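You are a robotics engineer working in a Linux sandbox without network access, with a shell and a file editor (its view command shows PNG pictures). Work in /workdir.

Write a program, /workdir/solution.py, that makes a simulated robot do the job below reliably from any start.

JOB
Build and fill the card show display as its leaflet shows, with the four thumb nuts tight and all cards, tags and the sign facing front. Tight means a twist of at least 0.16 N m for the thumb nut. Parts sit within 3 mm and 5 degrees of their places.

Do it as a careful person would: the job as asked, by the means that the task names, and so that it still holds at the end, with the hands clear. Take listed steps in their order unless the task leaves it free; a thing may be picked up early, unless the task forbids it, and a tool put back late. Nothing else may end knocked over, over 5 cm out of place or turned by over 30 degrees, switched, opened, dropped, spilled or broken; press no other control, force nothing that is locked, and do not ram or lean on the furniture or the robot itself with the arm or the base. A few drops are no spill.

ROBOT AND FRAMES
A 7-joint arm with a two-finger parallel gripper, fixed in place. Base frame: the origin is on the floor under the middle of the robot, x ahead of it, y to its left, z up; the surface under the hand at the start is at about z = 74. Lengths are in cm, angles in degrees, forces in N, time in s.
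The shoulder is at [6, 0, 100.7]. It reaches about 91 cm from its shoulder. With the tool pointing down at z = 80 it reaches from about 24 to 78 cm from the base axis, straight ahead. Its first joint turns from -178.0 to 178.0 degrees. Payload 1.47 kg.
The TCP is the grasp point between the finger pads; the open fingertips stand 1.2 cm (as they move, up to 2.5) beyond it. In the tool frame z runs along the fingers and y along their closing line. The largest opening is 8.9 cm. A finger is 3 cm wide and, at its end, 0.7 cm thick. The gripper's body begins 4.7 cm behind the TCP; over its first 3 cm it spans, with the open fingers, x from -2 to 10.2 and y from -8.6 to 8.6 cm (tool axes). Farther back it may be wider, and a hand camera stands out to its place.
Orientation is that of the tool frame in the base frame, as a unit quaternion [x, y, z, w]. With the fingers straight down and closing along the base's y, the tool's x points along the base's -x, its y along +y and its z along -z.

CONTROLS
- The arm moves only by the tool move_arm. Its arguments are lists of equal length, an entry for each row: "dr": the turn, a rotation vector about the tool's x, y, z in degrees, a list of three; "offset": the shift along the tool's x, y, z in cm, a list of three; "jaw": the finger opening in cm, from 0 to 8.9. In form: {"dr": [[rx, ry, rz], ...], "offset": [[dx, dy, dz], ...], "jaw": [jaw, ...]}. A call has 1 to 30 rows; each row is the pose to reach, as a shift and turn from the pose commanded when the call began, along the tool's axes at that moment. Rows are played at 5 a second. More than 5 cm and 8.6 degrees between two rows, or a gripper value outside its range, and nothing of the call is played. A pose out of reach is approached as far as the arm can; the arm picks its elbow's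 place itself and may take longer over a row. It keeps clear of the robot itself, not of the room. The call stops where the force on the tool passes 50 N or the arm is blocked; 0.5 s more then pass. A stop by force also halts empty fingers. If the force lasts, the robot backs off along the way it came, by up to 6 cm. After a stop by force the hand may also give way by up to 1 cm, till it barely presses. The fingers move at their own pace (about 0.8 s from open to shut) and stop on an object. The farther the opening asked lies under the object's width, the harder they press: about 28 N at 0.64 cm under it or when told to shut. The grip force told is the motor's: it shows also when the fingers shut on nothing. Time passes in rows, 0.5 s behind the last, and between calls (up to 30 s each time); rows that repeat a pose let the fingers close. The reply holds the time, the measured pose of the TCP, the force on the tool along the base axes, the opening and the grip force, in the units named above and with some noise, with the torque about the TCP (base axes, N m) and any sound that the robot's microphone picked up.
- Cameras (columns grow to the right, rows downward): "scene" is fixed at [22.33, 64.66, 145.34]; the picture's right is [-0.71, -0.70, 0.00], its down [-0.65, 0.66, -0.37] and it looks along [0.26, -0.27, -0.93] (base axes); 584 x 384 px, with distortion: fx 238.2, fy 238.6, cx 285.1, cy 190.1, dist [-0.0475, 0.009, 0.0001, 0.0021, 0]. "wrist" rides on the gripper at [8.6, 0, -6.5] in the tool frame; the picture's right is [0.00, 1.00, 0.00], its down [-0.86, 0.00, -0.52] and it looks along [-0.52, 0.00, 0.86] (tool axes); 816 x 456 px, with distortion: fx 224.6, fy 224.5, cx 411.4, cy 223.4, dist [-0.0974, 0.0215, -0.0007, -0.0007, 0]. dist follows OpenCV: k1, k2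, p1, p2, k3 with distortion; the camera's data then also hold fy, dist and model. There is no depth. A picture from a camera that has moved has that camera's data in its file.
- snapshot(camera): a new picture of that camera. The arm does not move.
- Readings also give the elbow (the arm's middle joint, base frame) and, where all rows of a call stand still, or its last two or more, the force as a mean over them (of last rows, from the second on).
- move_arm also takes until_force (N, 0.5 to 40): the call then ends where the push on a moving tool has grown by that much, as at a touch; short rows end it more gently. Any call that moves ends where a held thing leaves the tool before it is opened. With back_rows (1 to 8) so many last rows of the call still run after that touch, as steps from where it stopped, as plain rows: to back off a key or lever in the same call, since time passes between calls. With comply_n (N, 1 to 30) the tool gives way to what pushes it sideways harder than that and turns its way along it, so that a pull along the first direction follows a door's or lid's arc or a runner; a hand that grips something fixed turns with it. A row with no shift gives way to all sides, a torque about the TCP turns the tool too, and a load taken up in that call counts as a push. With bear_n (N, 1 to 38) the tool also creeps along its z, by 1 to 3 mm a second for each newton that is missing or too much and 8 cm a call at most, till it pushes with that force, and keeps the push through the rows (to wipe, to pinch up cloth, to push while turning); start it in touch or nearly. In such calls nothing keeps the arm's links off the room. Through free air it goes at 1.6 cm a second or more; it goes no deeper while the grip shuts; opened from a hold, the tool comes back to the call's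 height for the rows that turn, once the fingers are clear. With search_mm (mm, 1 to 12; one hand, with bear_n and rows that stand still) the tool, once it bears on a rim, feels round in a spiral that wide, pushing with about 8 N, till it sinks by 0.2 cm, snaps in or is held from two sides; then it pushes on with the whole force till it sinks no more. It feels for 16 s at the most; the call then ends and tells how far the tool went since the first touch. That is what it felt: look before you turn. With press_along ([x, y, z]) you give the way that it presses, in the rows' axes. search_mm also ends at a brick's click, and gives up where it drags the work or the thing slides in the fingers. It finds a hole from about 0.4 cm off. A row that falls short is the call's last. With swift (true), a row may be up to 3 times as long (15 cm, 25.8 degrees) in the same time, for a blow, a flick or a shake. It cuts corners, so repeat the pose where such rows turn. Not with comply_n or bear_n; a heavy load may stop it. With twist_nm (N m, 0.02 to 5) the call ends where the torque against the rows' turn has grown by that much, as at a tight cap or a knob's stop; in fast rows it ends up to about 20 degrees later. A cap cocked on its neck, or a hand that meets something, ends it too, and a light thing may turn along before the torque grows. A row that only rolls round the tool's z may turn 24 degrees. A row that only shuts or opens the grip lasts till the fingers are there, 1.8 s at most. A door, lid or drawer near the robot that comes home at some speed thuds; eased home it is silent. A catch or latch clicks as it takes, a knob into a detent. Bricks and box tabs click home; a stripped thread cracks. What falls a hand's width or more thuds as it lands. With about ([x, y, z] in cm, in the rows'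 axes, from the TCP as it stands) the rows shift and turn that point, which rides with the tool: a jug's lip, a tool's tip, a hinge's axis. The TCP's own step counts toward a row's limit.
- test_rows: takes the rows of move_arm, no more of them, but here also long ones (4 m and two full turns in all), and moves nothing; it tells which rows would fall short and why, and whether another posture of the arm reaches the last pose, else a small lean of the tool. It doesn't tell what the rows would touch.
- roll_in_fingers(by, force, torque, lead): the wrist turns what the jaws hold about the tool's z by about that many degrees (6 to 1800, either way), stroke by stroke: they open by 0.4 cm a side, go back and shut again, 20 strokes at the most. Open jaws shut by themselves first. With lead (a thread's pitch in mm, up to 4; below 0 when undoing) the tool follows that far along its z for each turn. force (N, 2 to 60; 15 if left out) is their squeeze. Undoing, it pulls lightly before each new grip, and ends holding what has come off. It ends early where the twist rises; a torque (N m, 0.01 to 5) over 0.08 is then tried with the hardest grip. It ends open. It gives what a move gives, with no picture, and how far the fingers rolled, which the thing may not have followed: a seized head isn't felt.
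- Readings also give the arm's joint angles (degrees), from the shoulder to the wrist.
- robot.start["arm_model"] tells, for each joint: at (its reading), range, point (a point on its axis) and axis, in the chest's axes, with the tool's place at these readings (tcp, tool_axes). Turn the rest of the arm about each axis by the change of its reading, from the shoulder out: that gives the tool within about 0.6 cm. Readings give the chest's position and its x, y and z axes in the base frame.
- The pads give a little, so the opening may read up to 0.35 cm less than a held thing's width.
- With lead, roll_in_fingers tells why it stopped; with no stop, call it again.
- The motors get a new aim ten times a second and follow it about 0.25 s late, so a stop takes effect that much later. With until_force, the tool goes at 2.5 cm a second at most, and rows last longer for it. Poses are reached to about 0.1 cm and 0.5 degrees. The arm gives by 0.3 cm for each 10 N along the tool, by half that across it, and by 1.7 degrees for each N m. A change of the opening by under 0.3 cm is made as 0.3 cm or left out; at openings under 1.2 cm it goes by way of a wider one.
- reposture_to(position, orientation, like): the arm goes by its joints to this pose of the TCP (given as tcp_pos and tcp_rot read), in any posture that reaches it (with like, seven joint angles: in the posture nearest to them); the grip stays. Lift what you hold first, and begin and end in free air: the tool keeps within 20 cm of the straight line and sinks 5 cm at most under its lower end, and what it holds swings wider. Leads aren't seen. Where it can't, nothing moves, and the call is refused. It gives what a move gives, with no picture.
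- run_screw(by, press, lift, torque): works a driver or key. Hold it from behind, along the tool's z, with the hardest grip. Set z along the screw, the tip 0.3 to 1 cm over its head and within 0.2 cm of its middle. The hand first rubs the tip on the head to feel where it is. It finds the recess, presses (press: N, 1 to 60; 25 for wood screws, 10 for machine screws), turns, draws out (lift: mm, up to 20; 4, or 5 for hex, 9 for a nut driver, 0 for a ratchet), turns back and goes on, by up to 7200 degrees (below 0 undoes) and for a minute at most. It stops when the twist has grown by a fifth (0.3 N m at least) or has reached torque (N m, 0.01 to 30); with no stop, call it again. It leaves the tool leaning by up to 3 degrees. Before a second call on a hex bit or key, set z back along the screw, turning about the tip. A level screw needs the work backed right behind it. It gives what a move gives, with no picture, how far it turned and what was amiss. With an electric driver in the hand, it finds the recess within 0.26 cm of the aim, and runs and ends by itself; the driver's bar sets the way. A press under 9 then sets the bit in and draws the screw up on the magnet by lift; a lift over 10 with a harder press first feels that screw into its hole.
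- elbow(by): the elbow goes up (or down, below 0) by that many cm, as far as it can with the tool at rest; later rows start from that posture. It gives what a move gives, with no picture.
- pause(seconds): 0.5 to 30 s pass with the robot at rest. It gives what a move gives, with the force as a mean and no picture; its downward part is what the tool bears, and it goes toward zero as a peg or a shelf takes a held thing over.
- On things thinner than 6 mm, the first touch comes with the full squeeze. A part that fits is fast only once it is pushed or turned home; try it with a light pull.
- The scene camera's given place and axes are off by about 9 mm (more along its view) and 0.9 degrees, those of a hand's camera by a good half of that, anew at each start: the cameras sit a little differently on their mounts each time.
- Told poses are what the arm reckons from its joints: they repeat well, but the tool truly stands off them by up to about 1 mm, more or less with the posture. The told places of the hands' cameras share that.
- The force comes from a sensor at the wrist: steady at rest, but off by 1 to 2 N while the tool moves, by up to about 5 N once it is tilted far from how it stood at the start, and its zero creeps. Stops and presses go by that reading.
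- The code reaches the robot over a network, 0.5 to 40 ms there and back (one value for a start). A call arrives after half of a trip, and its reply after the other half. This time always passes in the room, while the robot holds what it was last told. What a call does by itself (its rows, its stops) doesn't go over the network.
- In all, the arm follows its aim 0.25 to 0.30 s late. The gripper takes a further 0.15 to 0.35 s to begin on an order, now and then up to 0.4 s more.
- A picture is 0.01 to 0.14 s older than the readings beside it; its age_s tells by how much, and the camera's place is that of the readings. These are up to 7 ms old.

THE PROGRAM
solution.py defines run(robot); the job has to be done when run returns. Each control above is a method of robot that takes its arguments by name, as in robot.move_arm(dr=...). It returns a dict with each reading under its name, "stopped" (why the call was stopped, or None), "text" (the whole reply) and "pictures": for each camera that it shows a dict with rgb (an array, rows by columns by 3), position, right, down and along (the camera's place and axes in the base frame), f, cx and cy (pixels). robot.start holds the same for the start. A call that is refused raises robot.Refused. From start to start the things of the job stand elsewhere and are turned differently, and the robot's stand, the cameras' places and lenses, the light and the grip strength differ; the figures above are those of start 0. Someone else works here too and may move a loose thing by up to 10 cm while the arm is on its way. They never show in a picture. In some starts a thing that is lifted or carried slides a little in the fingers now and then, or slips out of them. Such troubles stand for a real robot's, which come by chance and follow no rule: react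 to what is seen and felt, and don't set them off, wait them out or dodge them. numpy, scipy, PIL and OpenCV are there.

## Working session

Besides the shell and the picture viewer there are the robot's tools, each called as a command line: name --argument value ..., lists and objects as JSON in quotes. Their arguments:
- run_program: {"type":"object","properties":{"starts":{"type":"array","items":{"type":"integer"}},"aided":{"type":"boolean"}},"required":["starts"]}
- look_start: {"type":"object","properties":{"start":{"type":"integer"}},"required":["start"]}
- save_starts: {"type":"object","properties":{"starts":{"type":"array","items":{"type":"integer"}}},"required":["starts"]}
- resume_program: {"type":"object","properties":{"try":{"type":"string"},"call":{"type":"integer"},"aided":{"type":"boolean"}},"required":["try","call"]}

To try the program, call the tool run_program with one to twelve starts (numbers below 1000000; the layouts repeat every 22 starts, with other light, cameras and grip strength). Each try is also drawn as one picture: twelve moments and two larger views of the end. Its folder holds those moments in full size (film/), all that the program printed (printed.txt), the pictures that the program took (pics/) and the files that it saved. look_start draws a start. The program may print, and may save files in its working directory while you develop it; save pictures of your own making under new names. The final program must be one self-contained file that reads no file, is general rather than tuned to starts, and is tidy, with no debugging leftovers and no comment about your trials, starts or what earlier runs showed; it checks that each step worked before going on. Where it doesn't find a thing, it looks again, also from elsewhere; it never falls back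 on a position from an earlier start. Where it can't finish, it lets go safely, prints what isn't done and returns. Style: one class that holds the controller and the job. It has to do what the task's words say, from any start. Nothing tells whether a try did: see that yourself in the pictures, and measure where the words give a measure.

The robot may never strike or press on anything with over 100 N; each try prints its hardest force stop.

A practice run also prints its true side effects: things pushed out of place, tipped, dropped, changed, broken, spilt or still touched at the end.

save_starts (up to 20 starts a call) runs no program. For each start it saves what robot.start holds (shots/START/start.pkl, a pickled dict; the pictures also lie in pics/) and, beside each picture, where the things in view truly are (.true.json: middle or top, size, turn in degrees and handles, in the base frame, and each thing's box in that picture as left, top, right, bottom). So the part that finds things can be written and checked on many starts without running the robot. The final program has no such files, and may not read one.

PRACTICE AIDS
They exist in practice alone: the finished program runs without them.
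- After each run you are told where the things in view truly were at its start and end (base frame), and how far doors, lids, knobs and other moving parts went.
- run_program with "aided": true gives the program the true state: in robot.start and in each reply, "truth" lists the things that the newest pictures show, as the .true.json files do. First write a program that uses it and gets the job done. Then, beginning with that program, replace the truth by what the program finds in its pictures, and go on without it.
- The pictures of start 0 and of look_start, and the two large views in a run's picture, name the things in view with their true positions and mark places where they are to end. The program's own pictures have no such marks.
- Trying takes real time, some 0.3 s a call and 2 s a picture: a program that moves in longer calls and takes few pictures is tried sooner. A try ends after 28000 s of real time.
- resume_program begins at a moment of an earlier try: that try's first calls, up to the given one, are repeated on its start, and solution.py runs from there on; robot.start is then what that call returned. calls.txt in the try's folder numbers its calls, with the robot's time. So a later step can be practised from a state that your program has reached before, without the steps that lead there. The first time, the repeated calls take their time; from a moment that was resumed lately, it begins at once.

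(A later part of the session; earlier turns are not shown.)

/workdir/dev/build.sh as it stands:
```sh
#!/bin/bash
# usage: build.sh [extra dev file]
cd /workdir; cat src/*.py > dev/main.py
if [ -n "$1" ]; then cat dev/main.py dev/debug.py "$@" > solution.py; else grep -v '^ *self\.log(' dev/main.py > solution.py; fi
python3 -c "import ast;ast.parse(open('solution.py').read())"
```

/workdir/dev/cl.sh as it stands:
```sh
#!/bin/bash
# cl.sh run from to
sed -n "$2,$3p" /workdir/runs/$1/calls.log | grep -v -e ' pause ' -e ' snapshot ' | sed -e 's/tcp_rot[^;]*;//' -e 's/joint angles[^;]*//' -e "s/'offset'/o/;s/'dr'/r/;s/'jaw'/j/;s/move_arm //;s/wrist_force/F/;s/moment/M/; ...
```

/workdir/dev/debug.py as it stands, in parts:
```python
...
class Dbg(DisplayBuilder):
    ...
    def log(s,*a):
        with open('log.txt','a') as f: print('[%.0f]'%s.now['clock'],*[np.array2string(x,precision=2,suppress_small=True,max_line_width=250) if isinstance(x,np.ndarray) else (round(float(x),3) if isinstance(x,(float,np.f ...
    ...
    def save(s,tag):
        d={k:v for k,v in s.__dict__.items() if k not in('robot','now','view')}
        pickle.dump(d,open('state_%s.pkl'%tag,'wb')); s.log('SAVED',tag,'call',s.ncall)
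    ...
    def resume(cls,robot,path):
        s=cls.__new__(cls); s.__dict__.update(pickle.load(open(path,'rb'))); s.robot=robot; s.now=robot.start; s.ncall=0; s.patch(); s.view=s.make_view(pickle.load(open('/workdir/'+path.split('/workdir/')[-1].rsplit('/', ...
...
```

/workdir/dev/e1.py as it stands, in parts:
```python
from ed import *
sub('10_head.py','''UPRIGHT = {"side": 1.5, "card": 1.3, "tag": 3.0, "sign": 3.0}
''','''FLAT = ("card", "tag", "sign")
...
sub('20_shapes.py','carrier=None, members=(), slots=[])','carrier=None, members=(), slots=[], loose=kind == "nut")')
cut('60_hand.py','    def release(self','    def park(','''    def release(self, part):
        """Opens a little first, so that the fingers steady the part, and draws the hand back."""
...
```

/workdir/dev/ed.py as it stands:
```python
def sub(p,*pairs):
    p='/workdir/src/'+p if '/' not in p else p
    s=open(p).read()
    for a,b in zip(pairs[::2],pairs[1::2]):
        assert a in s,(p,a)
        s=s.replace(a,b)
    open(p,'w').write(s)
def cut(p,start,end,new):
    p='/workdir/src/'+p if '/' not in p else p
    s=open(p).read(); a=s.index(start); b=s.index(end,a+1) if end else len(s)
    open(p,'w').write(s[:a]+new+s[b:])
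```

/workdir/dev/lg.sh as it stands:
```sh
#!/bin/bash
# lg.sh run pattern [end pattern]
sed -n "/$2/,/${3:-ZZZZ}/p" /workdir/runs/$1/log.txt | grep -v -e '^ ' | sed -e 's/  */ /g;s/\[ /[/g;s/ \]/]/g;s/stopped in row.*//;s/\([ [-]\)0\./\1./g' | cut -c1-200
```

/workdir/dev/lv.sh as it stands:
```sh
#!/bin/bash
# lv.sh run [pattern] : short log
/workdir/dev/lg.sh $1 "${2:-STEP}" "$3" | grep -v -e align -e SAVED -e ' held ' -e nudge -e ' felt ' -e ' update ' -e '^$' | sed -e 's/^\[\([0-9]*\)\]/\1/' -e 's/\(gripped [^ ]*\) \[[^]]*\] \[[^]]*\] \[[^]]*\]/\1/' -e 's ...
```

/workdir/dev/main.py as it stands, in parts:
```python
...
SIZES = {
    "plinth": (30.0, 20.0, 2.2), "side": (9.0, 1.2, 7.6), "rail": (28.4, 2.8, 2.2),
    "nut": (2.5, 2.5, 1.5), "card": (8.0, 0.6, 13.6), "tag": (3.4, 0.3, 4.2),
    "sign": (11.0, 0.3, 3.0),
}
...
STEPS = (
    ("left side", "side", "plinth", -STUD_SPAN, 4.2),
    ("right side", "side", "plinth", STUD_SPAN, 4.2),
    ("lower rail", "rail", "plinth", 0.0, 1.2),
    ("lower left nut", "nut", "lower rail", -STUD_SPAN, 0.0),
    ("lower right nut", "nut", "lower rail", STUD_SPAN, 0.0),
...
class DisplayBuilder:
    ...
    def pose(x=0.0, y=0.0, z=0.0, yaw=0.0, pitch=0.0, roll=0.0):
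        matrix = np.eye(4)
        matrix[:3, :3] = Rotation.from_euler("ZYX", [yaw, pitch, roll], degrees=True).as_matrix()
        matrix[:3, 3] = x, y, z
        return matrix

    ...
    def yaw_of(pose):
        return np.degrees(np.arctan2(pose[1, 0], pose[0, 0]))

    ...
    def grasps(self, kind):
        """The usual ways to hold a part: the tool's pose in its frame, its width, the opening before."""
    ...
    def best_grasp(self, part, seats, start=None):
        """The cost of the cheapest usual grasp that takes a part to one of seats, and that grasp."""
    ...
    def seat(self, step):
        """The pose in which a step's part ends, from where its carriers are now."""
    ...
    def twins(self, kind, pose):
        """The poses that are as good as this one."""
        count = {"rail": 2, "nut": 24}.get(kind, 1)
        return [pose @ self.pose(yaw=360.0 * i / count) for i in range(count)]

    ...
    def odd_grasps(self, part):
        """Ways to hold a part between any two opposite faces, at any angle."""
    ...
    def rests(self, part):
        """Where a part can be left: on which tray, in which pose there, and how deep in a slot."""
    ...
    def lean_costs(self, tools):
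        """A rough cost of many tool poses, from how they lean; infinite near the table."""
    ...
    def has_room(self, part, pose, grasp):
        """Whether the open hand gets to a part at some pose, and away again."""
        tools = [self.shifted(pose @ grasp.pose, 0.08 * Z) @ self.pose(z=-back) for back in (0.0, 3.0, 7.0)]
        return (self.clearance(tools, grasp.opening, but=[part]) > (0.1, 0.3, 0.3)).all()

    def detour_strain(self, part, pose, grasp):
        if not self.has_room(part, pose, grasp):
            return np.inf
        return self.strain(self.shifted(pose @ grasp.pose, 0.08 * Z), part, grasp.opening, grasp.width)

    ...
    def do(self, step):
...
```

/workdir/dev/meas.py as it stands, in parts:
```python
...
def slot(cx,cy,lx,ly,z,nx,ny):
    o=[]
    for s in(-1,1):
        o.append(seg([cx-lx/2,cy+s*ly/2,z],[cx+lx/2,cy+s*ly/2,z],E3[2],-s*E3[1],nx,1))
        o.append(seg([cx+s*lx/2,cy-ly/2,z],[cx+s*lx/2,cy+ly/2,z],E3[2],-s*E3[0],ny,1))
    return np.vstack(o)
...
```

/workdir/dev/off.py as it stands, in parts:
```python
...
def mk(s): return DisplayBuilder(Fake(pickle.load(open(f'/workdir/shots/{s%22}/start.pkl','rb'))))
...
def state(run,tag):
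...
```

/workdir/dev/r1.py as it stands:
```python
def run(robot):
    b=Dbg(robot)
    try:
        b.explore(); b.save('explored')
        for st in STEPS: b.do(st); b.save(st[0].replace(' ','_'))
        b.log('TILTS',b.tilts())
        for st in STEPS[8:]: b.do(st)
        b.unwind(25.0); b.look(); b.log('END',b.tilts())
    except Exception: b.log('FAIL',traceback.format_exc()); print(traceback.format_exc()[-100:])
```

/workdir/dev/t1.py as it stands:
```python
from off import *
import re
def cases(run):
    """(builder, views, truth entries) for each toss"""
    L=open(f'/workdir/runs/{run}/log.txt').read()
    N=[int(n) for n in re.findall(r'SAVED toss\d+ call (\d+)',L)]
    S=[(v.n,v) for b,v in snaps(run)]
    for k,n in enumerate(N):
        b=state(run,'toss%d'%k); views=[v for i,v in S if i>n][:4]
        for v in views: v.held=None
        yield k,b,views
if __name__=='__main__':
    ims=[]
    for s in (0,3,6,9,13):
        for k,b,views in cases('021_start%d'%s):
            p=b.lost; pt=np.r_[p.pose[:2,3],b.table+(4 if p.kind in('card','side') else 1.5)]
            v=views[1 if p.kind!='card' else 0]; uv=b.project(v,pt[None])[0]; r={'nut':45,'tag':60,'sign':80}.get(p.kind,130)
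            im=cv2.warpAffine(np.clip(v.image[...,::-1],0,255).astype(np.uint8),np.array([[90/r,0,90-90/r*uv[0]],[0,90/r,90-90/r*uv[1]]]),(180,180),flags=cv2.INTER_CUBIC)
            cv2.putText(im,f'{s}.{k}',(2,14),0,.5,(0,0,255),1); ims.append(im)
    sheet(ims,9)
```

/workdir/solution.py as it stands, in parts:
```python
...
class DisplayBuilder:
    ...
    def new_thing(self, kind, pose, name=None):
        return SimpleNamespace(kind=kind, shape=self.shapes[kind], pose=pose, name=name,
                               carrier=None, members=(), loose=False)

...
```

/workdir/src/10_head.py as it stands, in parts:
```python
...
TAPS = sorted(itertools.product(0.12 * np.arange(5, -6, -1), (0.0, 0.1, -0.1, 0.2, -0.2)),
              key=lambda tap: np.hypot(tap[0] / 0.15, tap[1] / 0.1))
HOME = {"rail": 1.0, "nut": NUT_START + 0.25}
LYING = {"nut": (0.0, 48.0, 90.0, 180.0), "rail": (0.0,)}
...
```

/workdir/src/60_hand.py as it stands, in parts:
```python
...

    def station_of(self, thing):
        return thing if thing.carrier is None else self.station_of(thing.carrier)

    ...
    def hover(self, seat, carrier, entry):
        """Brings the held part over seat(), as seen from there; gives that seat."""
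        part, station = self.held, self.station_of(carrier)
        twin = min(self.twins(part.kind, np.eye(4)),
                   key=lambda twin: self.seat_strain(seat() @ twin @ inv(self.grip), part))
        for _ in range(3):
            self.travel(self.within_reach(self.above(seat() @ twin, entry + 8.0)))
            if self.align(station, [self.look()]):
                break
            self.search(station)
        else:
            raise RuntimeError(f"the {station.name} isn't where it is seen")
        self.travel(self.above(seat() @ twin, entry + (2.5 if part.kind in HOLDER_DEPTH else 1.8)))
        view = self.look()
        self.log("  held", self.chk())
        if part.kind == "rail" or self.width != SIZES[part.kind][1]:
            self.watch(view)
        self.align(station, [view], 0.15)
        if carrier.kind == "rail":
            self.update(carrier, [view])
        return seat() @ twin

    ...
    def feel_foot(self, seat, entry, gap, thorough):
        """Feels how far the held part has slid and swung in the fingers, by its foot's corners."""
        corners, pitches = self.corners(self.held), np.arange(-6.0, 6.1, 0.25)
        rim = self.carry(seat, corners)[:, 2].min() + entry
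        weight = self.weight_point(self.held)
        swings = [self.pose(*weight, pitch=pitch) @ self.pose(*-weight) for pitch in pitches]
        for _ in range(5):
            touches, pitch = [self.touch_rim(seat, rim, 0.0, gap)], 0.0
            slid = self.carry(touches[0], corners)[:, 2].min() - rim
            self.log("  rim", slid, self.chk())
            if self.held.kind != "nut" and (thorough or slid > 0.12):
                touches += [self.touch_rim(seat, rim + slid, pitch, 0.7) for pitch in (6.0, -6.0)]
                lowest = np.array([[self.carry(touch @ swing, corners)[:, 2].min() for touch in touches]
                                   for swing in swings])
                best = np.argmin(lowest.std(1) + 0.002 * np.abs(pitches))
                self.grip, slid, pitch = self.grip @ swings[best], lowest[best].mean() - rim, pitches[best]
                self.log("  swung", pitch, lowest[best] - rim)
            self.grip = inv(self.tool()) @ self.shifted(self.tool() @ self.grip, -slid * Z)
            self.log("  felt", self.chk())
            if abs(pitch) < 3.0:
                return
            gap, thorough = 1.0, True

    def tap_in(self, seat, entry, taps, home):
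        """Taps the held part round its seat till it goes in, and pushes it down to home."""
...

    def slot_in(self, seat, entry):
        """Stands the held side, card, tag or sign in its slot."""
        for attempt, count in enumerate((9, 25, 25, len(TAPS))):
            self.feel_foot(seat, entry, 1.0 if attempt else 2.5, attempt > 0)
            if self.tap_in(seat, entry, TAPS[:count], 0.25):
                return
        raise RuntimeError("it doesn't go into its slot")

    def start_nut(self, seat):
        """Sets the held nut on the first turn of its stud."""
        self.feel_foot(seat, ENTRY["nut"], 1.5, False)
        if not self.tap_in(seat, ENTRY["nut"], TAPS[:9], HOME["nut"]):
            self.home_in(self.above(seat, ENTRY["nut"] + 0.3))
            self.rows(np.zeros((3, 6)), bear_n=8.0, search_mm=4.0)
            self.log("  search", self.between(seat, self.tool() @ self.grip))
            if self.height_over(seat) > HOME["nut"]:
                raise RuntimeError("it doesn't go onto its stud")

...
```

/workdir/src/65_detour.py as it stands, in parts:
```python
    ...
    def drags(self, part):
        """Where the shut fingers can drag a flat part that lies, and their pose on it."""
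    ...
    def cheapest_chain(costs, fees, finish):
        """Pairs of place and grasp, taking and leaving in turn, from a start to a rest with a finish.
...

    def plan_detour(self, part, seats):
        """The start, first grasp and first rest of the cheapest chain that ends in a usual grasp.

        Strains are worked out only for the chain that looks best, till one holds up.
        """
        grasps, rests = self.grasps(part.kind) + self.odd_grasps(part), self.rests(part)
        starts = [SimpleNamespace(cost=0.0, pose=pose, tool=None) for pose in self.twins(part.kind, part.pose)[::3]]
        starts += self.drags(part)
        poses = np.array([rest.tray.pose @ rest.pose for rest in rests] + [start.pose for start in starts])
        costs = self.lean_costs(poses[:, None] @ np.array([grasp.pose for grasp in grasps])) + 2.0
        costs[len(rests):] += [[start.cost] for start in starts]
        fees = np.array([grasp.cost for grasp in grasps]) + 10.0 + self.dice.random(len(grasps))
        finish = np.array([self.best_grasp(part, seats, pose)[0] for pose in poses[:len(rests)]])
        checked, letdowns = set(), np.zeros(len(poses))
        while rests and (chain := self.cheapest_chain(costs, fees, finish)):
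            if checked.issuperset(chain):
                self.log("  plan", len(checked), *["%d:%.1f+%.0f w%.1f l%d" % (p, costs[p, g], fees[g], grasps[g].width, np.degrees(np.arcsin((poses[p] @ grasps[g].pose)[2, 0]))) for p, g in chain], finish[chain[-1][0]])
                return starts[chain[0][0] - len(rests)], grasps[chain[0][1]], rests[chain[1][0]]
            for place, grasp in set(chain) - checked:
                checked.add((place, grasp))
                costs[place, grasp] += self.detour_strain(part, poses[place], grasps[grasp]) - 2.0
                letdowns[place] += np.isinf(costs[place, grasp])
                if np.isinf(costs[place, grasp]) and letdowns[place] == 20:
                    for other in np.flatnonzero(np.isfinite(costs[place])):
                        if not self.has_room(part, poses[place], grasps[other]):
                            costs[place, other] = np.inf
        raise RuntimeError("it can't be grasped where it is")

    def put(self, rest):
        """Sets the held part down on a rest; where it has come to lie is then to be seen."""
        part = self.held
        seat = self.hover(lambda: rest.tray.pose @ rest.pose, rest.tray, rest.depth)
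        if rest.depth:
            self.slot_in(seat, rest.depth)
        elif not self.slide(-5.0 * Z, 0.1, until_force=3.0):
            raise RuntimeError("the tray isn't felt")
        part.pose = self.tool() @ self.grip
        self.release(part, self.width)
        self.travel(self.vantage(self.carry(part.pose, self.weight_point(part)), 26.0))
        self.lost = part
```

```bash
cd /workdir/dev; cat > t8.py <<'E'
from off import *
import collections
b=state('023_start108','found18'); part=[t for t in b.things if t.kind=='sign'][0]; tray=b.named['card tray']
seats=b.twins('sign',b.seat(STEPS[11]))
G=[g for g in b.grasps('sign')+b.odd_grasps(part) if g.width<1]; R=[r for r in b.rests(part) if r.depth]
GP=np.array([g.pose for g in G])
def feas(pose,I=None):
    c=b.lean_costs(pose@GP); I=[i for i in (range(len(G)) if I is None else I) if np.isfinite(c[i])]
    J=[i for i in I if b.has_room(part,pose,G[i])]
    return I,J,[i for i in J if np.isfinite(b.detour_strain(part,pose,G[i]))]
lean=lambda I,pose: dict(collections.Counter(int(round(np.degrees(np.arcsin((pose@G[i].pose)[2,0])))) for i in I))
for name,P in (('h0',R[0].tray.pose@R[0].pose),('h180',R[1].tray.pose@R[1].pose),('seat',seats[0])):
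    I,J,K=feas(P); print(name,lean(J,P),lean(K,P))
    for r in R[2:]:
        p=r.tray.pose@r.pose; i,j,k=feas(p,K)
        if j: print('   ',np.round(r.pose[:3,[0,2,3]].T.ravel()[[2,3,7]],1),lean(i,p),lean(j,p),lean(k,p))
print(b.named['plinth'].pose[:3,3],b.yaw_of(b.named['plinth'].pose),tray.pose[:3,3],b.yaw_of(tray.pose))
E
time python3 t8.py
```

```text
h0 {20: 2, 30: 26, 0: 50, -10: 2, 10: 2, 15: 39, -15: 20, -30: 3, 45: 14} {20: 2, 30: 25, 0: 50, -10: 2, 10: 2, 15: 39, -15: 20, -30: 3, 45: 14}
h180 {0: 50, 10: 2, -10: 2, 20: 2, 30: 26, 45: 14, -30: 3, 15: 39, -15: 20} {0: 50, 10: 2, -10: 2, 20: 2, 30: 25, 45: 14, -30: 3, 15: 39, -15: 20}
seat {0: 144, 10: 4, -10: 4, 20: 4, -20: 4, 30: 88, -30: 88, 75: 23, 60: 33, -45: 20, 45: 70, -15: 112, 15: 112} {0: 144, 10: 4, -10: 4, 20: 4, -20: 4, 30: 31, -30: 31, -15: 112, 15: 112}
    [ -1.    1.  -11.5] {70: 2, 75: 51, -75: 19} {75: 3} {75: 3}
    [  1.    1.  -11.5] {-60: 9, 70: 2, 60: 26, 75: 51, -75: 19} {75: 3} {75: 3}
[39.64 38.81 73.95] 51.91853686039168 [19.4  58.91 73.96] -45.346984827489685
real	0m10.789s
user	0m10.867s
sys	0m0.082s
```

```bash
cd /workdir/dev; cat > /tmp/e.py <<'E'
import sys; sys.path.insert(0,'/workdir/dev')
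from ed import *
cut('65_detour.py','    def plan_detour(','    def put(','''    def plan_detour(self, part, seats):
        """The start, first grasp and first rest (None for a seat) of the cheapest chain to a seat.

        Strains are worked out only for the chain that looks best, till one holds up.
        """
        grasps, rests = self.grasps(part.kind) + self.odd_grasps(part), self.rests(part)
        starts = [SimpleNamespace(cost=0.0, pose=pose, tool=None) for pose in self.twins(part.kind, part.pose)[::3]]
        starts += self.drags(part)
        poses = [rest.tray.pose @ rest.pose for rest in rests]
        finish = np.array([self.best_grasp(part, seats, pose)[0] for pose in poses] + [0.0] * len(seats))
        poses = np.array(poses + seats + [start.pose for start in starts])
        costs = self.lean_costs(poses[:, None] @ np.array([grasp.pose for grasp in grasps])) + 2.0
        costs[len(rests):len(finish)] += [15.0 if grasp.width == SIZES[part.kind][1] else np.inf for grasp in grasps]
        costs[len(finish):] += [[start.cost] for start in starts]
        fees = np.array([grasp.cost for grasp in grasps]) + 10.0 + self.dice.random(len(grasps))
        checked, letdowns = set(), np.zeros(len(poses))
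        while len(finish) and (chain := self.cheapest_chain(costs, fees, finish)):
            if checked.issuperset(chain):
                self.log("  plan", len(checked), *["%d:%.1f+%.0f w%.1f l%d" % (p, costs[p, g], fees[g], grasps[g].width, np.degrees(np.arcsin((poses[p] @ grasps[g].pose)[2, 0]))) for p, g in chain], finish[chain[-1][0]])
                (start, grasp), (rest, _) = chain[:2]
                return starts[start - len(finish)], grasps[grasp], rests[rest] if rest < len(rests) else None
            for place, grasp in set(chain) - checked:
                checked.add((place, grasp))
                costs[place, grasp] += self.detour_strain(part, poses[place], grasps[grasp]) - 2.0
                letdowns[place] += np.isinf(costs[place, grasp])
                if np.isinf(costs[place, grasp]) and letdowns[place] == 20:
                    costs[place] = [cost if np.isfinite(cost) and self.has_room(part, poses[place], other) else np.inf
                                    for cost, other in zip(costs[place], grasps)]
        raise RuntimeError("it can't be grasped where it is")

''')
E
python3 /tmp/e.py; cat > t8.py <<'E'
from off import *
b=state('023_start108','found18'); part=[t for t in b.things if t.kind=='sign'][0]; tray=b.named['card tray']
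seats=b.twins('sign',b.seat(STEPS[11]))
t=time.time(); s,g,r=b.plan_detour(part,seats); print(time.time()-t, s.shift if s.tool is not None else None, g.width, r and r.depth)
E
time python3 t8.py; cat t6.py; grep "SAVED found18" ../runs/023_start108/log.txt
```

```text
  plan 744 62:27.5+21 w3.0 l14 11:9.5+21 w3.0 l-74 11:7.4+21 w0.3 l75 50:15.3+21 w0.3 l-15 0.0
34.41868233680725 [-0.03 -3.5   0.  ] 3.0 1.2
from t1 import *
WORD={'side':'stepped','rail':'rail','nut':'nut','card':'card slab','tag':'tag','sign':'sign'}
only=sys.argv[2].split(',') if len(sys.argv)>2 else None
for s in sys.argv[1].split(','):
    extra=[]
    for k,b,views in cases('021_start%s'%s):
        b.shapes=b.make_shapes(); b.dice=np.random.default_rng(1); L=[]; b.log=lambda *a:L.append(a)
        for t in b.things: t.shape=b.shapes[t.kind]
        p=b.lost
        if only and p.kind not in only: continue
        b.things+=extra
        for kind in STATIONS:
            if norm(b.named[kind].pose[:2,3]-p.pose[:2,3])<25: b.align(b.named[kind],views,1.2)
        t0=time.time(); sup,q=b.likeliest(p,views,5.0,[]); t1=time.time()
        p.pose=b.turned_right(p,b.bedded(p,q.pose),views); b.lost=None; p.carrier=None
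        c=b.carry(p.pose,np.array([0,0,q.shape.boxes[:,1,2].max()/2]))
        T=[t for v in views for t in v.truth if WORD[p.kind] in t['name']]; t=min(T,key=lambda t:norm(np.array(t['centre'])-c),default=None)
        pr=[l[1] for l in L if l[0]=='  print']
        print(s,k,p.kind,'%.0fs sup %.2f'%(t1-t0,sup),'tilt %.0f yaw %.0f'%(np.degrees(np.arccos(p.pose[2,2])),b.yaw_of(p.pose)),'|',t and (np.round(np.array(t['centre'])-c,1),t['tilt'],t['yaw']),*pr,end=' ')
        extra.append(b.new_thing(p.kind,p.pose))
        if p.kind=='sign': b.things=[t for t in b.things if t.kind!='tag']
        if p.kind=='card': b.things=[t for t in b.things if t.kind not in('tag','sign')]
        st={'side':STEPS[0],'tag':STEPS[8],'sign':STEPS[11],'card':STEPS[12]}.get(p.kind); seats=[b.seat(st)] if st else []
        c,g=b.best_grasp(p,seats)
        if g is not None: print('usual %.1f'%c); continue
        try: st,g,r=b.plan_detour(p,seats); p.pose=st.pose; print(st.tool is not None and st.shift,end=''); print('%.0fs'%(time.time()-t1),L[-1][1],str(L[-1][2]).replace('np.float64','').replace('np.int64','').replace('(','').replace(')',''),'depth',r.depth,'lean',*[int(np.degrees(np.arcsin(-x[2,0]))) for x in (p.pose@g.pose,r.pose@g.pose)])
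        except RuntimeError as e: print('%.0fs'%(time.time()-t1),e)
[2277] SAVED found18 call 606
real	0m34.935s
user	0m34.900s
sys	0m0.196s
```

```bash
cd /workdir; head -3 runs/023_start108/calls.txt | cut -c1-150; grep -n "2277\." runs/023_start108/calls.txt | cut -c1-100; tail -1 runs/023_start108/calls.txt | cut -c1-100; wc -l runs/023_start108/calls.log
cat > dev/rs.sh <<'E'
#!/bin/bash
# rs.sh run tag "python body" : builds a resume program and prints the call to resume at
cd /workdir
n=$(grep "SAVED $2 call" runs/$1/log.txt | awk '{print $NF}'); off=$(( $(grep -c '^ *[0-9]' runs/$1/calls.txt) - $(wc -l < runs/$1/calls.log) ))
cat > dev/r2.py <<F
def run(robot):
    b=Dbg.resume(robot,'/workdir/runs/$1/state_$2.pkl')
    def go(i,toss=None): b.toss=toss; b.do(STEPS[i]); b.save(STEPS[i][0].replace(' ','_'))
    try:
        $3
    except Exception: b.log('FAIL',traceback.format_exc()); print(traceback.format_exc()[-200:])
F
dev/build.sh dev/r2.py; echo "resume $1 at $((n+off))"; grep "SAVED $2 call" runs/$1/log.txt; grep "^ *$((n+off))\b" runs/$1/calls.txt | cut -c1-60
E
chmod +x dev/rs.sh; dev/rs.sh 023_start108 found18 "go(11)"
```

```text
1 1.2 s move_arm
2 4.0 s reposture_to
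3 5.1 s move_arm
942 2326.0 s move_arm
618 runs/023_start108/calls.log
resume 023_start108 at 930
[2277] SAVED found18 call 606
930 2276.7 s snapshot
```

resume_program --try "023_start108" --call 930 --aided true

```text
start 108: the program ran to its end; ended at 2991 s after 283 calls; force stops 0; side effects: none; picture: runs/025_start108/film.png
truly, at the start (base frame, cm): display plinth middle [39.6, 38.8, 75.1], turned 51.0 degrees; slotted rail middle [65.1, 15.1, 76.0], turned -142.0 degrees; slotted rail middle [68.4, 10.1, 76.0], turned 45.0 degrees; stepped side middle [55.2, 13.4, 80.3], turned -45.0 degrees; stepped side middle [65.1, 23.3, 80.3], turned -45.0 degrees; red card slab middle [16.8, 65.1, 81.7], turned -46.0 degrees; blue card slab middle [6.9, 55.5, 81.7], turned -46.0 degrees; yellow card slab middle [23.4, 71.5, 81.7], turned -46.0 degrees; green card slab middle [13.5, 61.9, 81.7], turned -46.0 degrees; purple card slab middle [20.1, 68.3, 81.7], turned -46.0 degrees; orange card slab middle [10.2, 58.7, 81.7], turned -46.0 degrees; white price tag middle [19.6, 51.0, 77.0], turned -46.0 degrees; pink price tag middle [23.9, 55.2, 77.0], turned -46.0 degrees; teal price tag middle [15.3, 46.9, 77.0], turned -46.0 degrees; display sign middle [29.5, 61.0, 76.4], turned -46.0 degrees; thumb nut middle [46.7, 16.8, 75.6], turned 166.0 degrees
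truly, at the end (base frame, cm): display plinth middle [39.6, 38.8, 75.1], turned 52.0 degrees; slotted rail middle [38.7, 39.5, 79.5], turned -129.0 degrees; slotted rail middle [34.0, 43.4, 83.5], turned 52.0 degrees; stepped side middle [44.3, 51.5, 80.2], turned 51.0 degrees; stepped side middle [28.4, 31.4, 80.2], turned 51.0 degrees; red card slab middle [16.8, 65.0, 81.7], turned -46.0 degrees; blue card slab middle [7.0, 55.4, 81.7], turned -46.0 degrees; yellow card slab middle [23.4, 71.5, 81.7], turned -46.0 degrees; green card slab middle [13.5, 61.8, 81.7], turned -46.0 degrees; purple card slab middle [20.1, 68.2, 81.7], turned -46.0 degrees; orange card slab middle [10.2, 58.6, 81.7], turned -46.0 degrees; white price tag middle [43.1, 36.0, 77.3], turned 52.0 degrees; pink price tag middle [38.6, 39.5, 81.7], turned 51.0 degrees; teal price tag middle [33.9, 43.4, 85.7], turned 52.0 degrees; display sign middle [46.0, 33.8, 76.7], turned 52.0 degrees; thumb nut middle [41.9, 53.3, 85.3], turned -65.0 degrees
```

```bash
cd /workdir; W=140 dev/lv.sh 025_start108 | head -60
```

```text
2277 STEP sign
2277 plan 744 62:27.5+21 w3.0 l14 11:9.5+21 w3.0 l-74 11:7.4+21 w0.3 l75 50:15.3+21 w0.3 l-15 .0
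2325 dragged [.07 . .61 .17 .19 .18] [-.5 1. 2.8] [-.06 .03 .]
2327 LOST sign [28.92 56.99 76.46]
2349 likeliest 1.74/0.93/97 1.74/0.92/79 1.73/0.91/81 1.73/0.91/79 1.72/0.91/98
2374 likeliest 1.82/0.96/88 1.81/0.95/86 1.81/0.95/93 1.80/0.95/87 1.80/0.95/86
2374 print [1.98 . .09 2.13]
2374 found .964 89 T:0.1 -.1 -.2 tilt 90 !!
2374 plan 1094 51:5.0+22 w3.0 l0 40:0.2+22 w3.0 l0 40:4.9+20 w3.0 l59 11:3.4+20 w3.0 l-29 11:7.5+21 w0.3 l75 50:15.3+21 w0.3 l-15 .0
2374 pick None [6.7 2.38 1.5] [. . 1.] 3.0 3.9
2411 gripped 3.0 [37.2 42.1 31.3 96.9 -27.5 49.2 -54.]
2414 lifted 3.0 T:-.0 .0 -.2 tilt 90 !!
2425 watch .837 .5 [-.03 -.1 -.08 . -.21 -.09] T:-.2 -.1 -.2 tilt 90 !!
2440 LOST sign [70.32 15.25 76.46]
2457 likeliest 1.84/0.97/81 1.84/0.97/80 1.83/0.97/81 1.83/0.97/79 1.83/0.97/98
2478 likeliest 1.80/0.97/92 1.80/0.96/93 1.79/0.96/86 1.78/0.96/93 1.77/0.89/97
2478 print [1.9 .04 .13 1.9]
2478 found .966 89 T:-.0 .0 -.1 tilt 90 !!
2478 plan 440 51:2.9+21 w3.0 l45 11:4.1+21 w3.0 l-44 11:7.5+21 w0.3 l75 50:15.3+21 w0.3 l-15 .0
2478 pick None [.68 2.72 1.5] [-.71 . .71] 3.0 3.9
2516 ground .119 [.6 -.3 1.2] [-.04 .13 .06]
2518 gripped 3.0 [-32.6 52.5 48.6 114.9 15. -7. -68.9]
2521 lifted 3.0 T:0.1 -.0 -.2 tilt 90 !!
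2537 watch .9 .9 [-.21 -.15 . -. .1 .53] T:0.0 -.1 -.0 tilt 90 !!
2548 rim -.162 T:0.3 .0 .0 tilt 90 !!
2555 tap [. .] .004
2560 tap [.12 .] .006
2568 tap [-.12 .] -.01
2573 tap [. .1] .006
2578 tap [. -.1] -.004
2582 RETRY it slipped out of the fingers [('display sign', [21.4, 55.5, 76.2], 50.0, 90)]
2584 LOST sign [14.08 47.86 76.46]
2607 likeliest 1.61/0.88/84 1.61/0.89/88 1.27/0.66/83 .96/0.63/12 .96/0.68/92
2636 likeliest 1.60/0.87/85 1.58/0.84/86 1.57/0.83/93 1.57/0.81/88 1.56/0.81/88
2636 print [.33 1.66 1.53 .3]
2636 found .867 94 T:0.1 -.0 .0 tilt 90 !!
2636 plan 361 51:8.7+23 w3.0 l44 2:4.0+23 w3.0 l-45 2:7.5+21 w0.3 l75 50:22.3+21 w0.3 l-14 .0
2636 pick None [-4.15 2.72 1.5] [-.71 .08 .7] 3.0 3.9
2673 ground .01 [1.3 .3 1.7] [-.04 .09 .1]
2677 gripped .55 [33.8 27.9 45.6 131. -124.4 34. 136.4]
2682 RETRY the fingers missed it []
2683 LOST sign [20.14 56.4 76.46]
2701 likeliest 1.28/0.74/10 1.21/0.73/169 1.18/0.66/16 1.17/0.69/164 1.17/0.69/160
2729 likeliest 1.35/0.77/1 1.29/0.78/178 1.21/0.65/1 1.17/0.58/33 1.17/0.57/33
2729 print [.06 .26 .3 .16]
2729 found .772 10 T:0.1 .2 -.0 tilt 7 !!
2729 plan 70 51:4.1+18 w0.3 l0 0:0.6+18 w0.3 l0 .63
2729 pick None [-1.5 . 5.15] [. .18 .98] .3 1.8
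2744 RETRY it isn't where it was []
2745 LOST sign [20.32 56.16 76.46]
2762 likeliest 1.28/0.73/15 1.27/0.77/20 1.25/0.69/13 1.24/0.69/13 1.23/0.71/10
2790 likeliest 1.34/0.81/5 1.24/0.68/3 1.21/0.68/177 1.16/0.64/20 1.15/0.63/21
2790 print [.05 .28 .34 .2]
2790 found .812 5 T:0.1 .1 .0 tilt 7 !!
2790 plan 82 51:5.5+20 w0.3 l0 1:0.4+20 w0.3 l0 2.971
2790 pick None [-6.7 . 4.35] [. .1 .99] .3 1.8
2810 gripped .29 [55.2 23.8 22.2 120.4 -5.3 34.7 28.7]
2813 lifted .29 T:0.1 -.1 .0 tilt 7 !!
2833 rim -.092 T:-.2 -.2 -.0 tilt 0
2838 tap [. .] -.639
```

```bash
cd /workdir; W=140 dev/lv.sh 025_start108 | tail -n +61 | head -40; dev/cl.sh 025_start108 95 112 2>/dev/null | cut -c1-260 | head -30
```

```text
2841 home [.08 -.1 .2 -.02 -.1 -.26]
2851 LOST sign [29.38 60.96 76.46]
2867 likeliest 1.44/0.88/1 1.44/0.88/1 1.43/0.84/1 1.39/0.80/1 1.38/0.85/179
2892 likeliest 1.43/0.82/2 1.39/0.78/4 1.39/0.79/2 1.39/0.78/4 1.37/0.80/6
2892 print [.14 .12 -.01 .09]
2892 found .818 2 T:-.1 -.2 -.0 tilt 0
2892 pick None [-. . 3.95] [. -. 1.] .3 1.9
2910 gripped .29 [68.5 47.1 .8 78. -.8 54.7 114.6]
2913 lifted .29 T:0.0 -.1 -.0 tilt 0
2931 rim -.021 T:0.1 -.1 .1 tilt 0
2939 tap [. .] -.446
2941 home [. -.01 .01 -.18 .13 -.08]
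2961 stance sign .86 .264 T:0.1 .0 -.0 tilt 6 !!
2991 stance sign .881 .065 T:0.1 .1 .0 tilt 0
95 follow {o: (2, [-0.02, -0.0, -0.0]), r: (2, [-0.06, -0.11, -0.15]), j: (2, 0.0)} | t: 2563.1 ; p: [13.24, 44.71, 82.56] ;  F: [0.8, -0.2, 0.8] ; M: [-0.03, 0.14, 0.08] ; w: 2.96 ; ff: 28.5 ; 
96 follow {o: (2, [-0.02, -0.01, 0.0]), r: (2, [-0.06, -0.11, -0.15]), j: (2, 0.0)} | t: 2564.1 ; p: [13.32, 44.77, 82.63] ;  F: [0.9, -0.2, 0.7] ; M: [-0.03, 0.14, 0.08] ; w: 2.96 ; ff: 27.5 ; 
97 follow {o: (2, [0.02, -0.0, -0.01]), r: (2, [-0.08, 0.0, 0.15]), j: (2, 0.0)} | t: 2565.0 ; p: [13.33, 44.74, 82.61] ;  F: [0.8, -0.3, 0.8] ; M: [-0.02, 0.15, 0.08] ; w: 2.96 ; ff: 27.6 ; 
98 follow {o: (20, [0.63, 0.0, 0.64]), r: (20, [0.0, -0.0, -0.0]), j: (20, 0.0), 'until_force': 4.5} | t: 2568.2 ; p: [13.33, 44.77, 82.23] ;  F: [0.8, -0.5, 1.2] ; M: [0.01, 0.16, 0.11] ; w: 2.96 ; ff: 27.9 ; ; stopped in row 13: the force on the tool changed
99 follow {o: (3, [-0.25, -0.0, -0.26]), r: (3, [0.0, -0.0, -0.0]), j: (3, 0.0), 'comply_n': 2.0} | t: 2569.3 ; p: [13.33, 44.76, 82.56] ;  F: [0.9, -0.3, 0.6] ; M: [-0.02, 0.14, 0.09] ; w: 2.96 ; ff: 28.0 ; 
100 follow {o: (2, [0.11, 0.12, -0.13]), r: (2, [0.12, 0.11, 0.04]), j: (2, 0.0)} | t: 2570.3 ; p: [13.09, 44.75, 82.56] ;  F: [0.9, -0.2, 0.5] ; M: [-0.02, 0.14, 0.07] ; w: 2.96 ; ff: 28.2 ; 
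101 follow {o: (20, [0.63, 0.0, 0.64]), r: (20, [0.0, 0.0, -0.0]), j: (20, 0.0), 'until_force': 4.5} | t: 2573.4 ; p: [13.06, 44.74, 82.26] ;  F: [0.8, -0.6, 1.5] ; M: [0.0, 0.15, 0.1] ; w: 2.96 ; ff: 28.2 ; ; stopped in row 13: the force on the tool changed b
102 follow {o: (3, [-0.24, -0.0, -0.25]), r: (3, [0.0, -0.0, -0.0]), j: (3, 0.0), 'comply_n': 2.0} | t: 2574.5 ; p: [13.08, 44.72, 82.59] ;  F: [0.9, -0.4, 0.5] ; M: [0.0, 0.13, 0.09] ; w: 2.96 ; ff: 27.8 ; 
103 follow {o: (2, [-0.17, -0.04, 0.17]), r: (2, [-0.05, -0.11, 0.07]), j: (2, 0.0)} | t: 2575.4 ; p: [13.28, 44.83, 82.59] ;  F: [1.0, -0.2, 0.7] ; M: [-0.02, 0.15, 0.09] ; w: 2.96 ; ff: 27.3 ; 
104 follow {o: (20, [0.63, 0.0, 0.64]), r: (20, [-0.0, 0.0, 0.0]), j: (20, 0.0), 'until_force': 4.5} | t: 2578.4 ; p: [13.3, 44.87, 82.25] ;  F: [0.8, -0.6, 1.9] ; M: [0.0, 0.17, 0.1] ; w: 2.96 ; ff: 28.0 ; ; stopped in row 12: the force on the tool changed by
105 follow {o: (3, [-0.25, -0.0, -0.25]), r: (3, [0.0, -0.0, -0.0]), j: (3, 0.0), 'comply_n': 2.0} | t: 2579.6 ; p: [13.27, 44.85, 82.58] ;  F: [0.8, -0.3, 0.5] ; M: [-0.01, 0.13, 0.08] ; w: 2.96 ; ff: 27.9 ; 
106 follow {o: (2, [0.14, 0.14, -0.14]), r: (2, [-0.05, -0.11, 0.07]), j: (2, 0.0)} | t: 2580.5 ; p: [13.04, 44.78, 82.58] ;  F: [0.9, -0.5, 0.5] ; M: [0.02, 0.12, 0.09] ; w: 2.96 ; ff: 28.0 ; 
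107 follow {o: (20, [0.63, 0.0, 0.64]), r: (20, [-0.0, 0.0, -0.0]), j: (20, 0.0), 'until_force': 4.5} | t: 2582.2 ; p: [13.08, 44.79, 82.27] ;  F: [0.9, -0.3, 0.9] ; M: [-0.02, 0.14, 0.08] ; w: 0.0 ; ff: 22.7 ; ; stopped in row 7: the held thing left the tool;
108 follow {o: (6, [-2.79, -0.02, -2.86]), r: (6, [0.0, 0.0, 0.0]), j: (6, 0.0)} | t: 2583.9 ; p: [13.05, 44.79, 86.24] ;  F: [0.8, -0.3, 0.5] ; M: [0.01, 0.11, 0.08] ; w: 0.0 ; ff: 21.9 ; 
109 follow {o: (30, [-5.79, -0.26, -3.56]), r: (30, [47.12, 25.77, 116.42]), j: (30, 8.9)} | t: 2590.5 ; p: [14.34, 45.84, 92.94] ;  F: [-0.1, 0.0, 0.2] ; M: [0.0, 0.02, -0.01] ; w: 8.87 ; ff: 0.0 ; 
110 follow {o: (22, [0.71, 1.65, 0.03]), r: (22, [-11.34, 5.19, 130.0]), j: (22, 8.9)} | t: 2595.4 ; p: [15.93, 46.83, 92.81] ;  F: [0.4, 0.4, 0.0] ; M: [-0.05, 0.06, -0.02] ; w: 8.87 ; ff: 0.1 ; 
```

```bash
cd /workdir/dev; cat > /tmp/e.py <<'E'
import sys; sys.path.insert(0,'/workdir/dev')
from ed import *
sub('10_head.py','HOME = {','EDGE_TAPS = [(0.0, 0.12 * step) for step in sorted(range(-4, 5), key=abs)]\nHOME = {')
cut('60_hand.py','    def slot_in(self','    def start_nut','''    def slot_in(self, seat, entry):
        """Stands the held side, card, tag or sign in its slot."""
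        rounds = [TAPS[:9], TAPS[:25], TAPS[:25], TAPS] if self.held_by_faces() else [EDGE_TAPS]
        for attempt, taps in enumerate(rounds):
            self.feel_foot(seat, entry, 1.0 if attempt else 2.5, attempt > 0)
            if self.tap_in(seat, entry, taps, 0.25):
                return
        raise RuntimeError("it doesn't go into its slot")

''')
sub('60_hand.py','''            if self.held.kind != "nut" and (thorough or slid > 0.12):''','''            if self.held.kind != "nut" and self.held_by_faces() and (thorough or slid > 0.12):''',
'''        if part.kind == "rail" or self.width != SIZES[part.kind][1]:''','''        if part.kind == "rail" or not self.held_by_faces():''',
'''    def station_of(self, thing):''','''    def held_by_faces(self):
        return self.width == SIZES[self.held.kind][1]

    def station_of(self, thing):''')
E
python3 /tmp/e.py; python3 -c "
from off import *
b=mk(0)
for k in ('side','rail','nut','card','tag','sign'):
    print(k,{(g.width,g.width==SIZES[k][1]) for g in b.odd_grasps(b.new_thing(k,np.eye(4)))})"; cd ..; dev/build.sh; grep -c "self.log\|chk\|self.fm" solution.py; wc solution.py
```

```text
side {(np.float64(1.2), np.True_), (np.float64(3.0), np.False_)}
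rail {(np.float64(2.8), np.True_)}
nut {(np.float64(2.5), np.True_)}
card {(np.float64(0.6), np.True_), (np.float64(8.0), np.False_)}
tag {(np.float64(4.2), np.False_), (np.float64(3.4), np.False_), (np.float64(0.3), np.True_)}
sign {(np.float64(3.0), np.False_), (np.float64(0.3), np.True_)}
0
  1987  12532 109365 solution.py
```

run_program --starts '[118,119]'

```text
start 118: the program ran to its end; ended at 2055 s after 858 calls; force stops 0; side effects: none; picture: runs/026_start118/film.png
truly, at the start (base frame, cm): display plinth middle [44.5, 5.6, 75.1], turned -89.0 degrees; slotted rail middle [44.0, -31.9, 76.0], turned 2.0 degrees; slotted rail middle [44.1, -37.5, 76.0], turned 2.0 degrees; stepped side middle [36.8, -25.9, 80.3], turned -88.0 degrees; stepped side middle [50.8, -25.5, 80.3], turned -88.0 degrees; red card slab middle [47.8, 42.7, 81.7], turned -90.0 degrees; blue card slab middle [34.0, 42.7, 81.7], turned -90.0 degrees; yellow card slab middle [57.0, 42.7, 81.7], turned -90.0 degrees; green card slab middle [43.2, 42.7, 81.7], turned -90.0 degrees; purple card slab middle [52.4, 42.7, 81.7], turned -90.0 degrees; orange card slab middle [38.6, 42.7, 81.7], turned -90.0 degrees; white price tag middle [40.0, 30.7, 77.0], turned -90.0 degrees; pink price tag middle [46.0, 30.7, 77.0], turned -90.0 degrees; teal price tag middle [34.0, 30.7, 77.0], turned -90.0 degrees; display sign middle [54.0, 30.9, 76.4], turned -90.0 degrees; thumb nut middle [33.6, -19.5, 75.6], turned 92.0 degrees
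truly, at the end (base frame, cm): display plinth middle [44.5, 5.6, 75.1], turned -89.0 degrees; slotted rail middle [51.7, 5.6, 83.5], turned 91.0 degrees; slotted rail middle [45.7, 5.6, 79.5], turned 91.0 degrees; stepped side middle [48.9, -7.2, 80.2], turned -90.0 degrees; stepped side middle [48.5, 18.4, 80.2], turned -89.0 degrees; red card slab middle [40.1, 12.0, 81.4], turned -89.0 degrees; blue card slab middle [40.3, -1.0, 81.4], turned -89.0 degrees; yellow card slab middle [45.9, 12.0, 85.8], turned -89.0 degrees; green card slab middle [45.8, -0.9, 85.8], turned -89.0 degrees; purple card slab middle [51.7, 12.1, 89.8], turned -89.0 degrees; orange card slab middle [51.9, -0.9, 89.8], turned -89.0 degrees; white price tag middle [40.0, 5.5, 77.3], turned -89.0 degrees; pink price tag middle [45.8, 5.6, 81.7], turned -89.0 degrees; teal price tag middle [51.8, 5.6, 85.7], turned -89.0 degrees; display sign middle [36.2, 5.4, 76.7], turned -89.0 degrees; thumb nut middle [51.9, -7.2, 85.3], turned -177.0 degrees
Not done: sign.

start 119: the program ran to its end; ended at 1974 s after 821 calls; force stops 0; side effects: none; picture: runs/026_start119/film.png
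truly, at the start (base frame, cm): display plinth middle [33.3, 32.5, 75.1], turned -57.0 degrees; slotted rail middle [61.3, 8.0, 76.0], turned 50.0 degrees; slotted rail middle [65.6, 4.4, 76.0], turned 50.0 degrees; stepped side middle [52.1, 6.6, 80.3], turned -40.0 degrees; stepped side middle [61.0, 17.3, 80.3], turned -40.0 degrees; red card slab middle [9.5, 62.5, 81.7], turned -45.0 degrees; blue card slab middle [-0.2, 52.7, 81.7], turned -45.0 degrees; yellow card slab middle [15.9, 69.1, 81.7], turned -45.0 degrees; green card slab middle [6.2, 59.3, 81.7], turned -45.0 degrees; purple card slab middle [12.7, 65.8, 81.7], turned -45.0 degrees; orange card slab middle [3.0, 56.0, 81.7], turned -45.0 degrees; white price tag middle [12.5, 48.6, 77.0], turned -45.0 degrees; pink price tag middle [16.8, 52.8, 77.0], turned -45.0 degrees; teal price tag middle [8.3, 44.3, 77.0], turned -45.0 degrees; display sign middle [22.2, 58.7, 76.4], turned -45.0 degrees; thumb nut middle [46.6, 9.7, 75.6], turned 164.0 degrees
truly, at the end (base frame, cm): display plinth middle [33.2, 32.5, 75.1], turned -56.0 degrees; slotted rail middle [34.2, 33.2, 79.5], turned 124.0 degrees; slotted rail middle [39.2, 36.5, 83.5], turned 124.0 degrees; stepped side middle [43.8, 24.2, 80.2], turned -57.0 degrees; stepped side middle [29.6, 45.5, 80.2], turned -57.0 degrees; red card slab middle [25.9, 35.5, 81.4], turned -56.0 degrees; blue card slab middle [33.1, 24.6, 81.4], turned -56.0 degrees; yellow card slab middle [30.7, 38.6, 85.8], turned -56.0 degrees; green card slab middle [37.8, 27.8, 85.8], turned -56.0 degrees; purple card slab middle [35.7, 42.1, 89.8], turned -56.0 degrees; orange card slab middle [42.8, 31.2, 89.8], turned -56.0 degrees; pink price tag middle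 [34.3, 33.2, 81.7], turned -56.0 degrees; teal price tag middle [39.2, 36.5, 85.7], turned -56.0 degrees; display sign middle [26.4, 28.0, 76.7], turned -56.0 degrees; thumb nut middle [46.3, 25.8, 85.3], turned -96.0 degrees; thumb nut middle [32.1, 47.1, 85.3], turned -114.0 degrees
The display is built and filled.
```

```bash
cd /workdir; cp solution.py dev/baseline_026.py; ls runs/026_start118/pics | grep -c png; ls runs/026_start118/film; dev/build.sh dev/r1.py
```

```text
134
00_0s.png
01_42s.png
02_81s.png
03_142s.png
04_207s.png
05_293s.png
06_626s.png
07_913s.png
08_1261s.png
09_1557s.png
10_1826s.png
11_2055s.png
```

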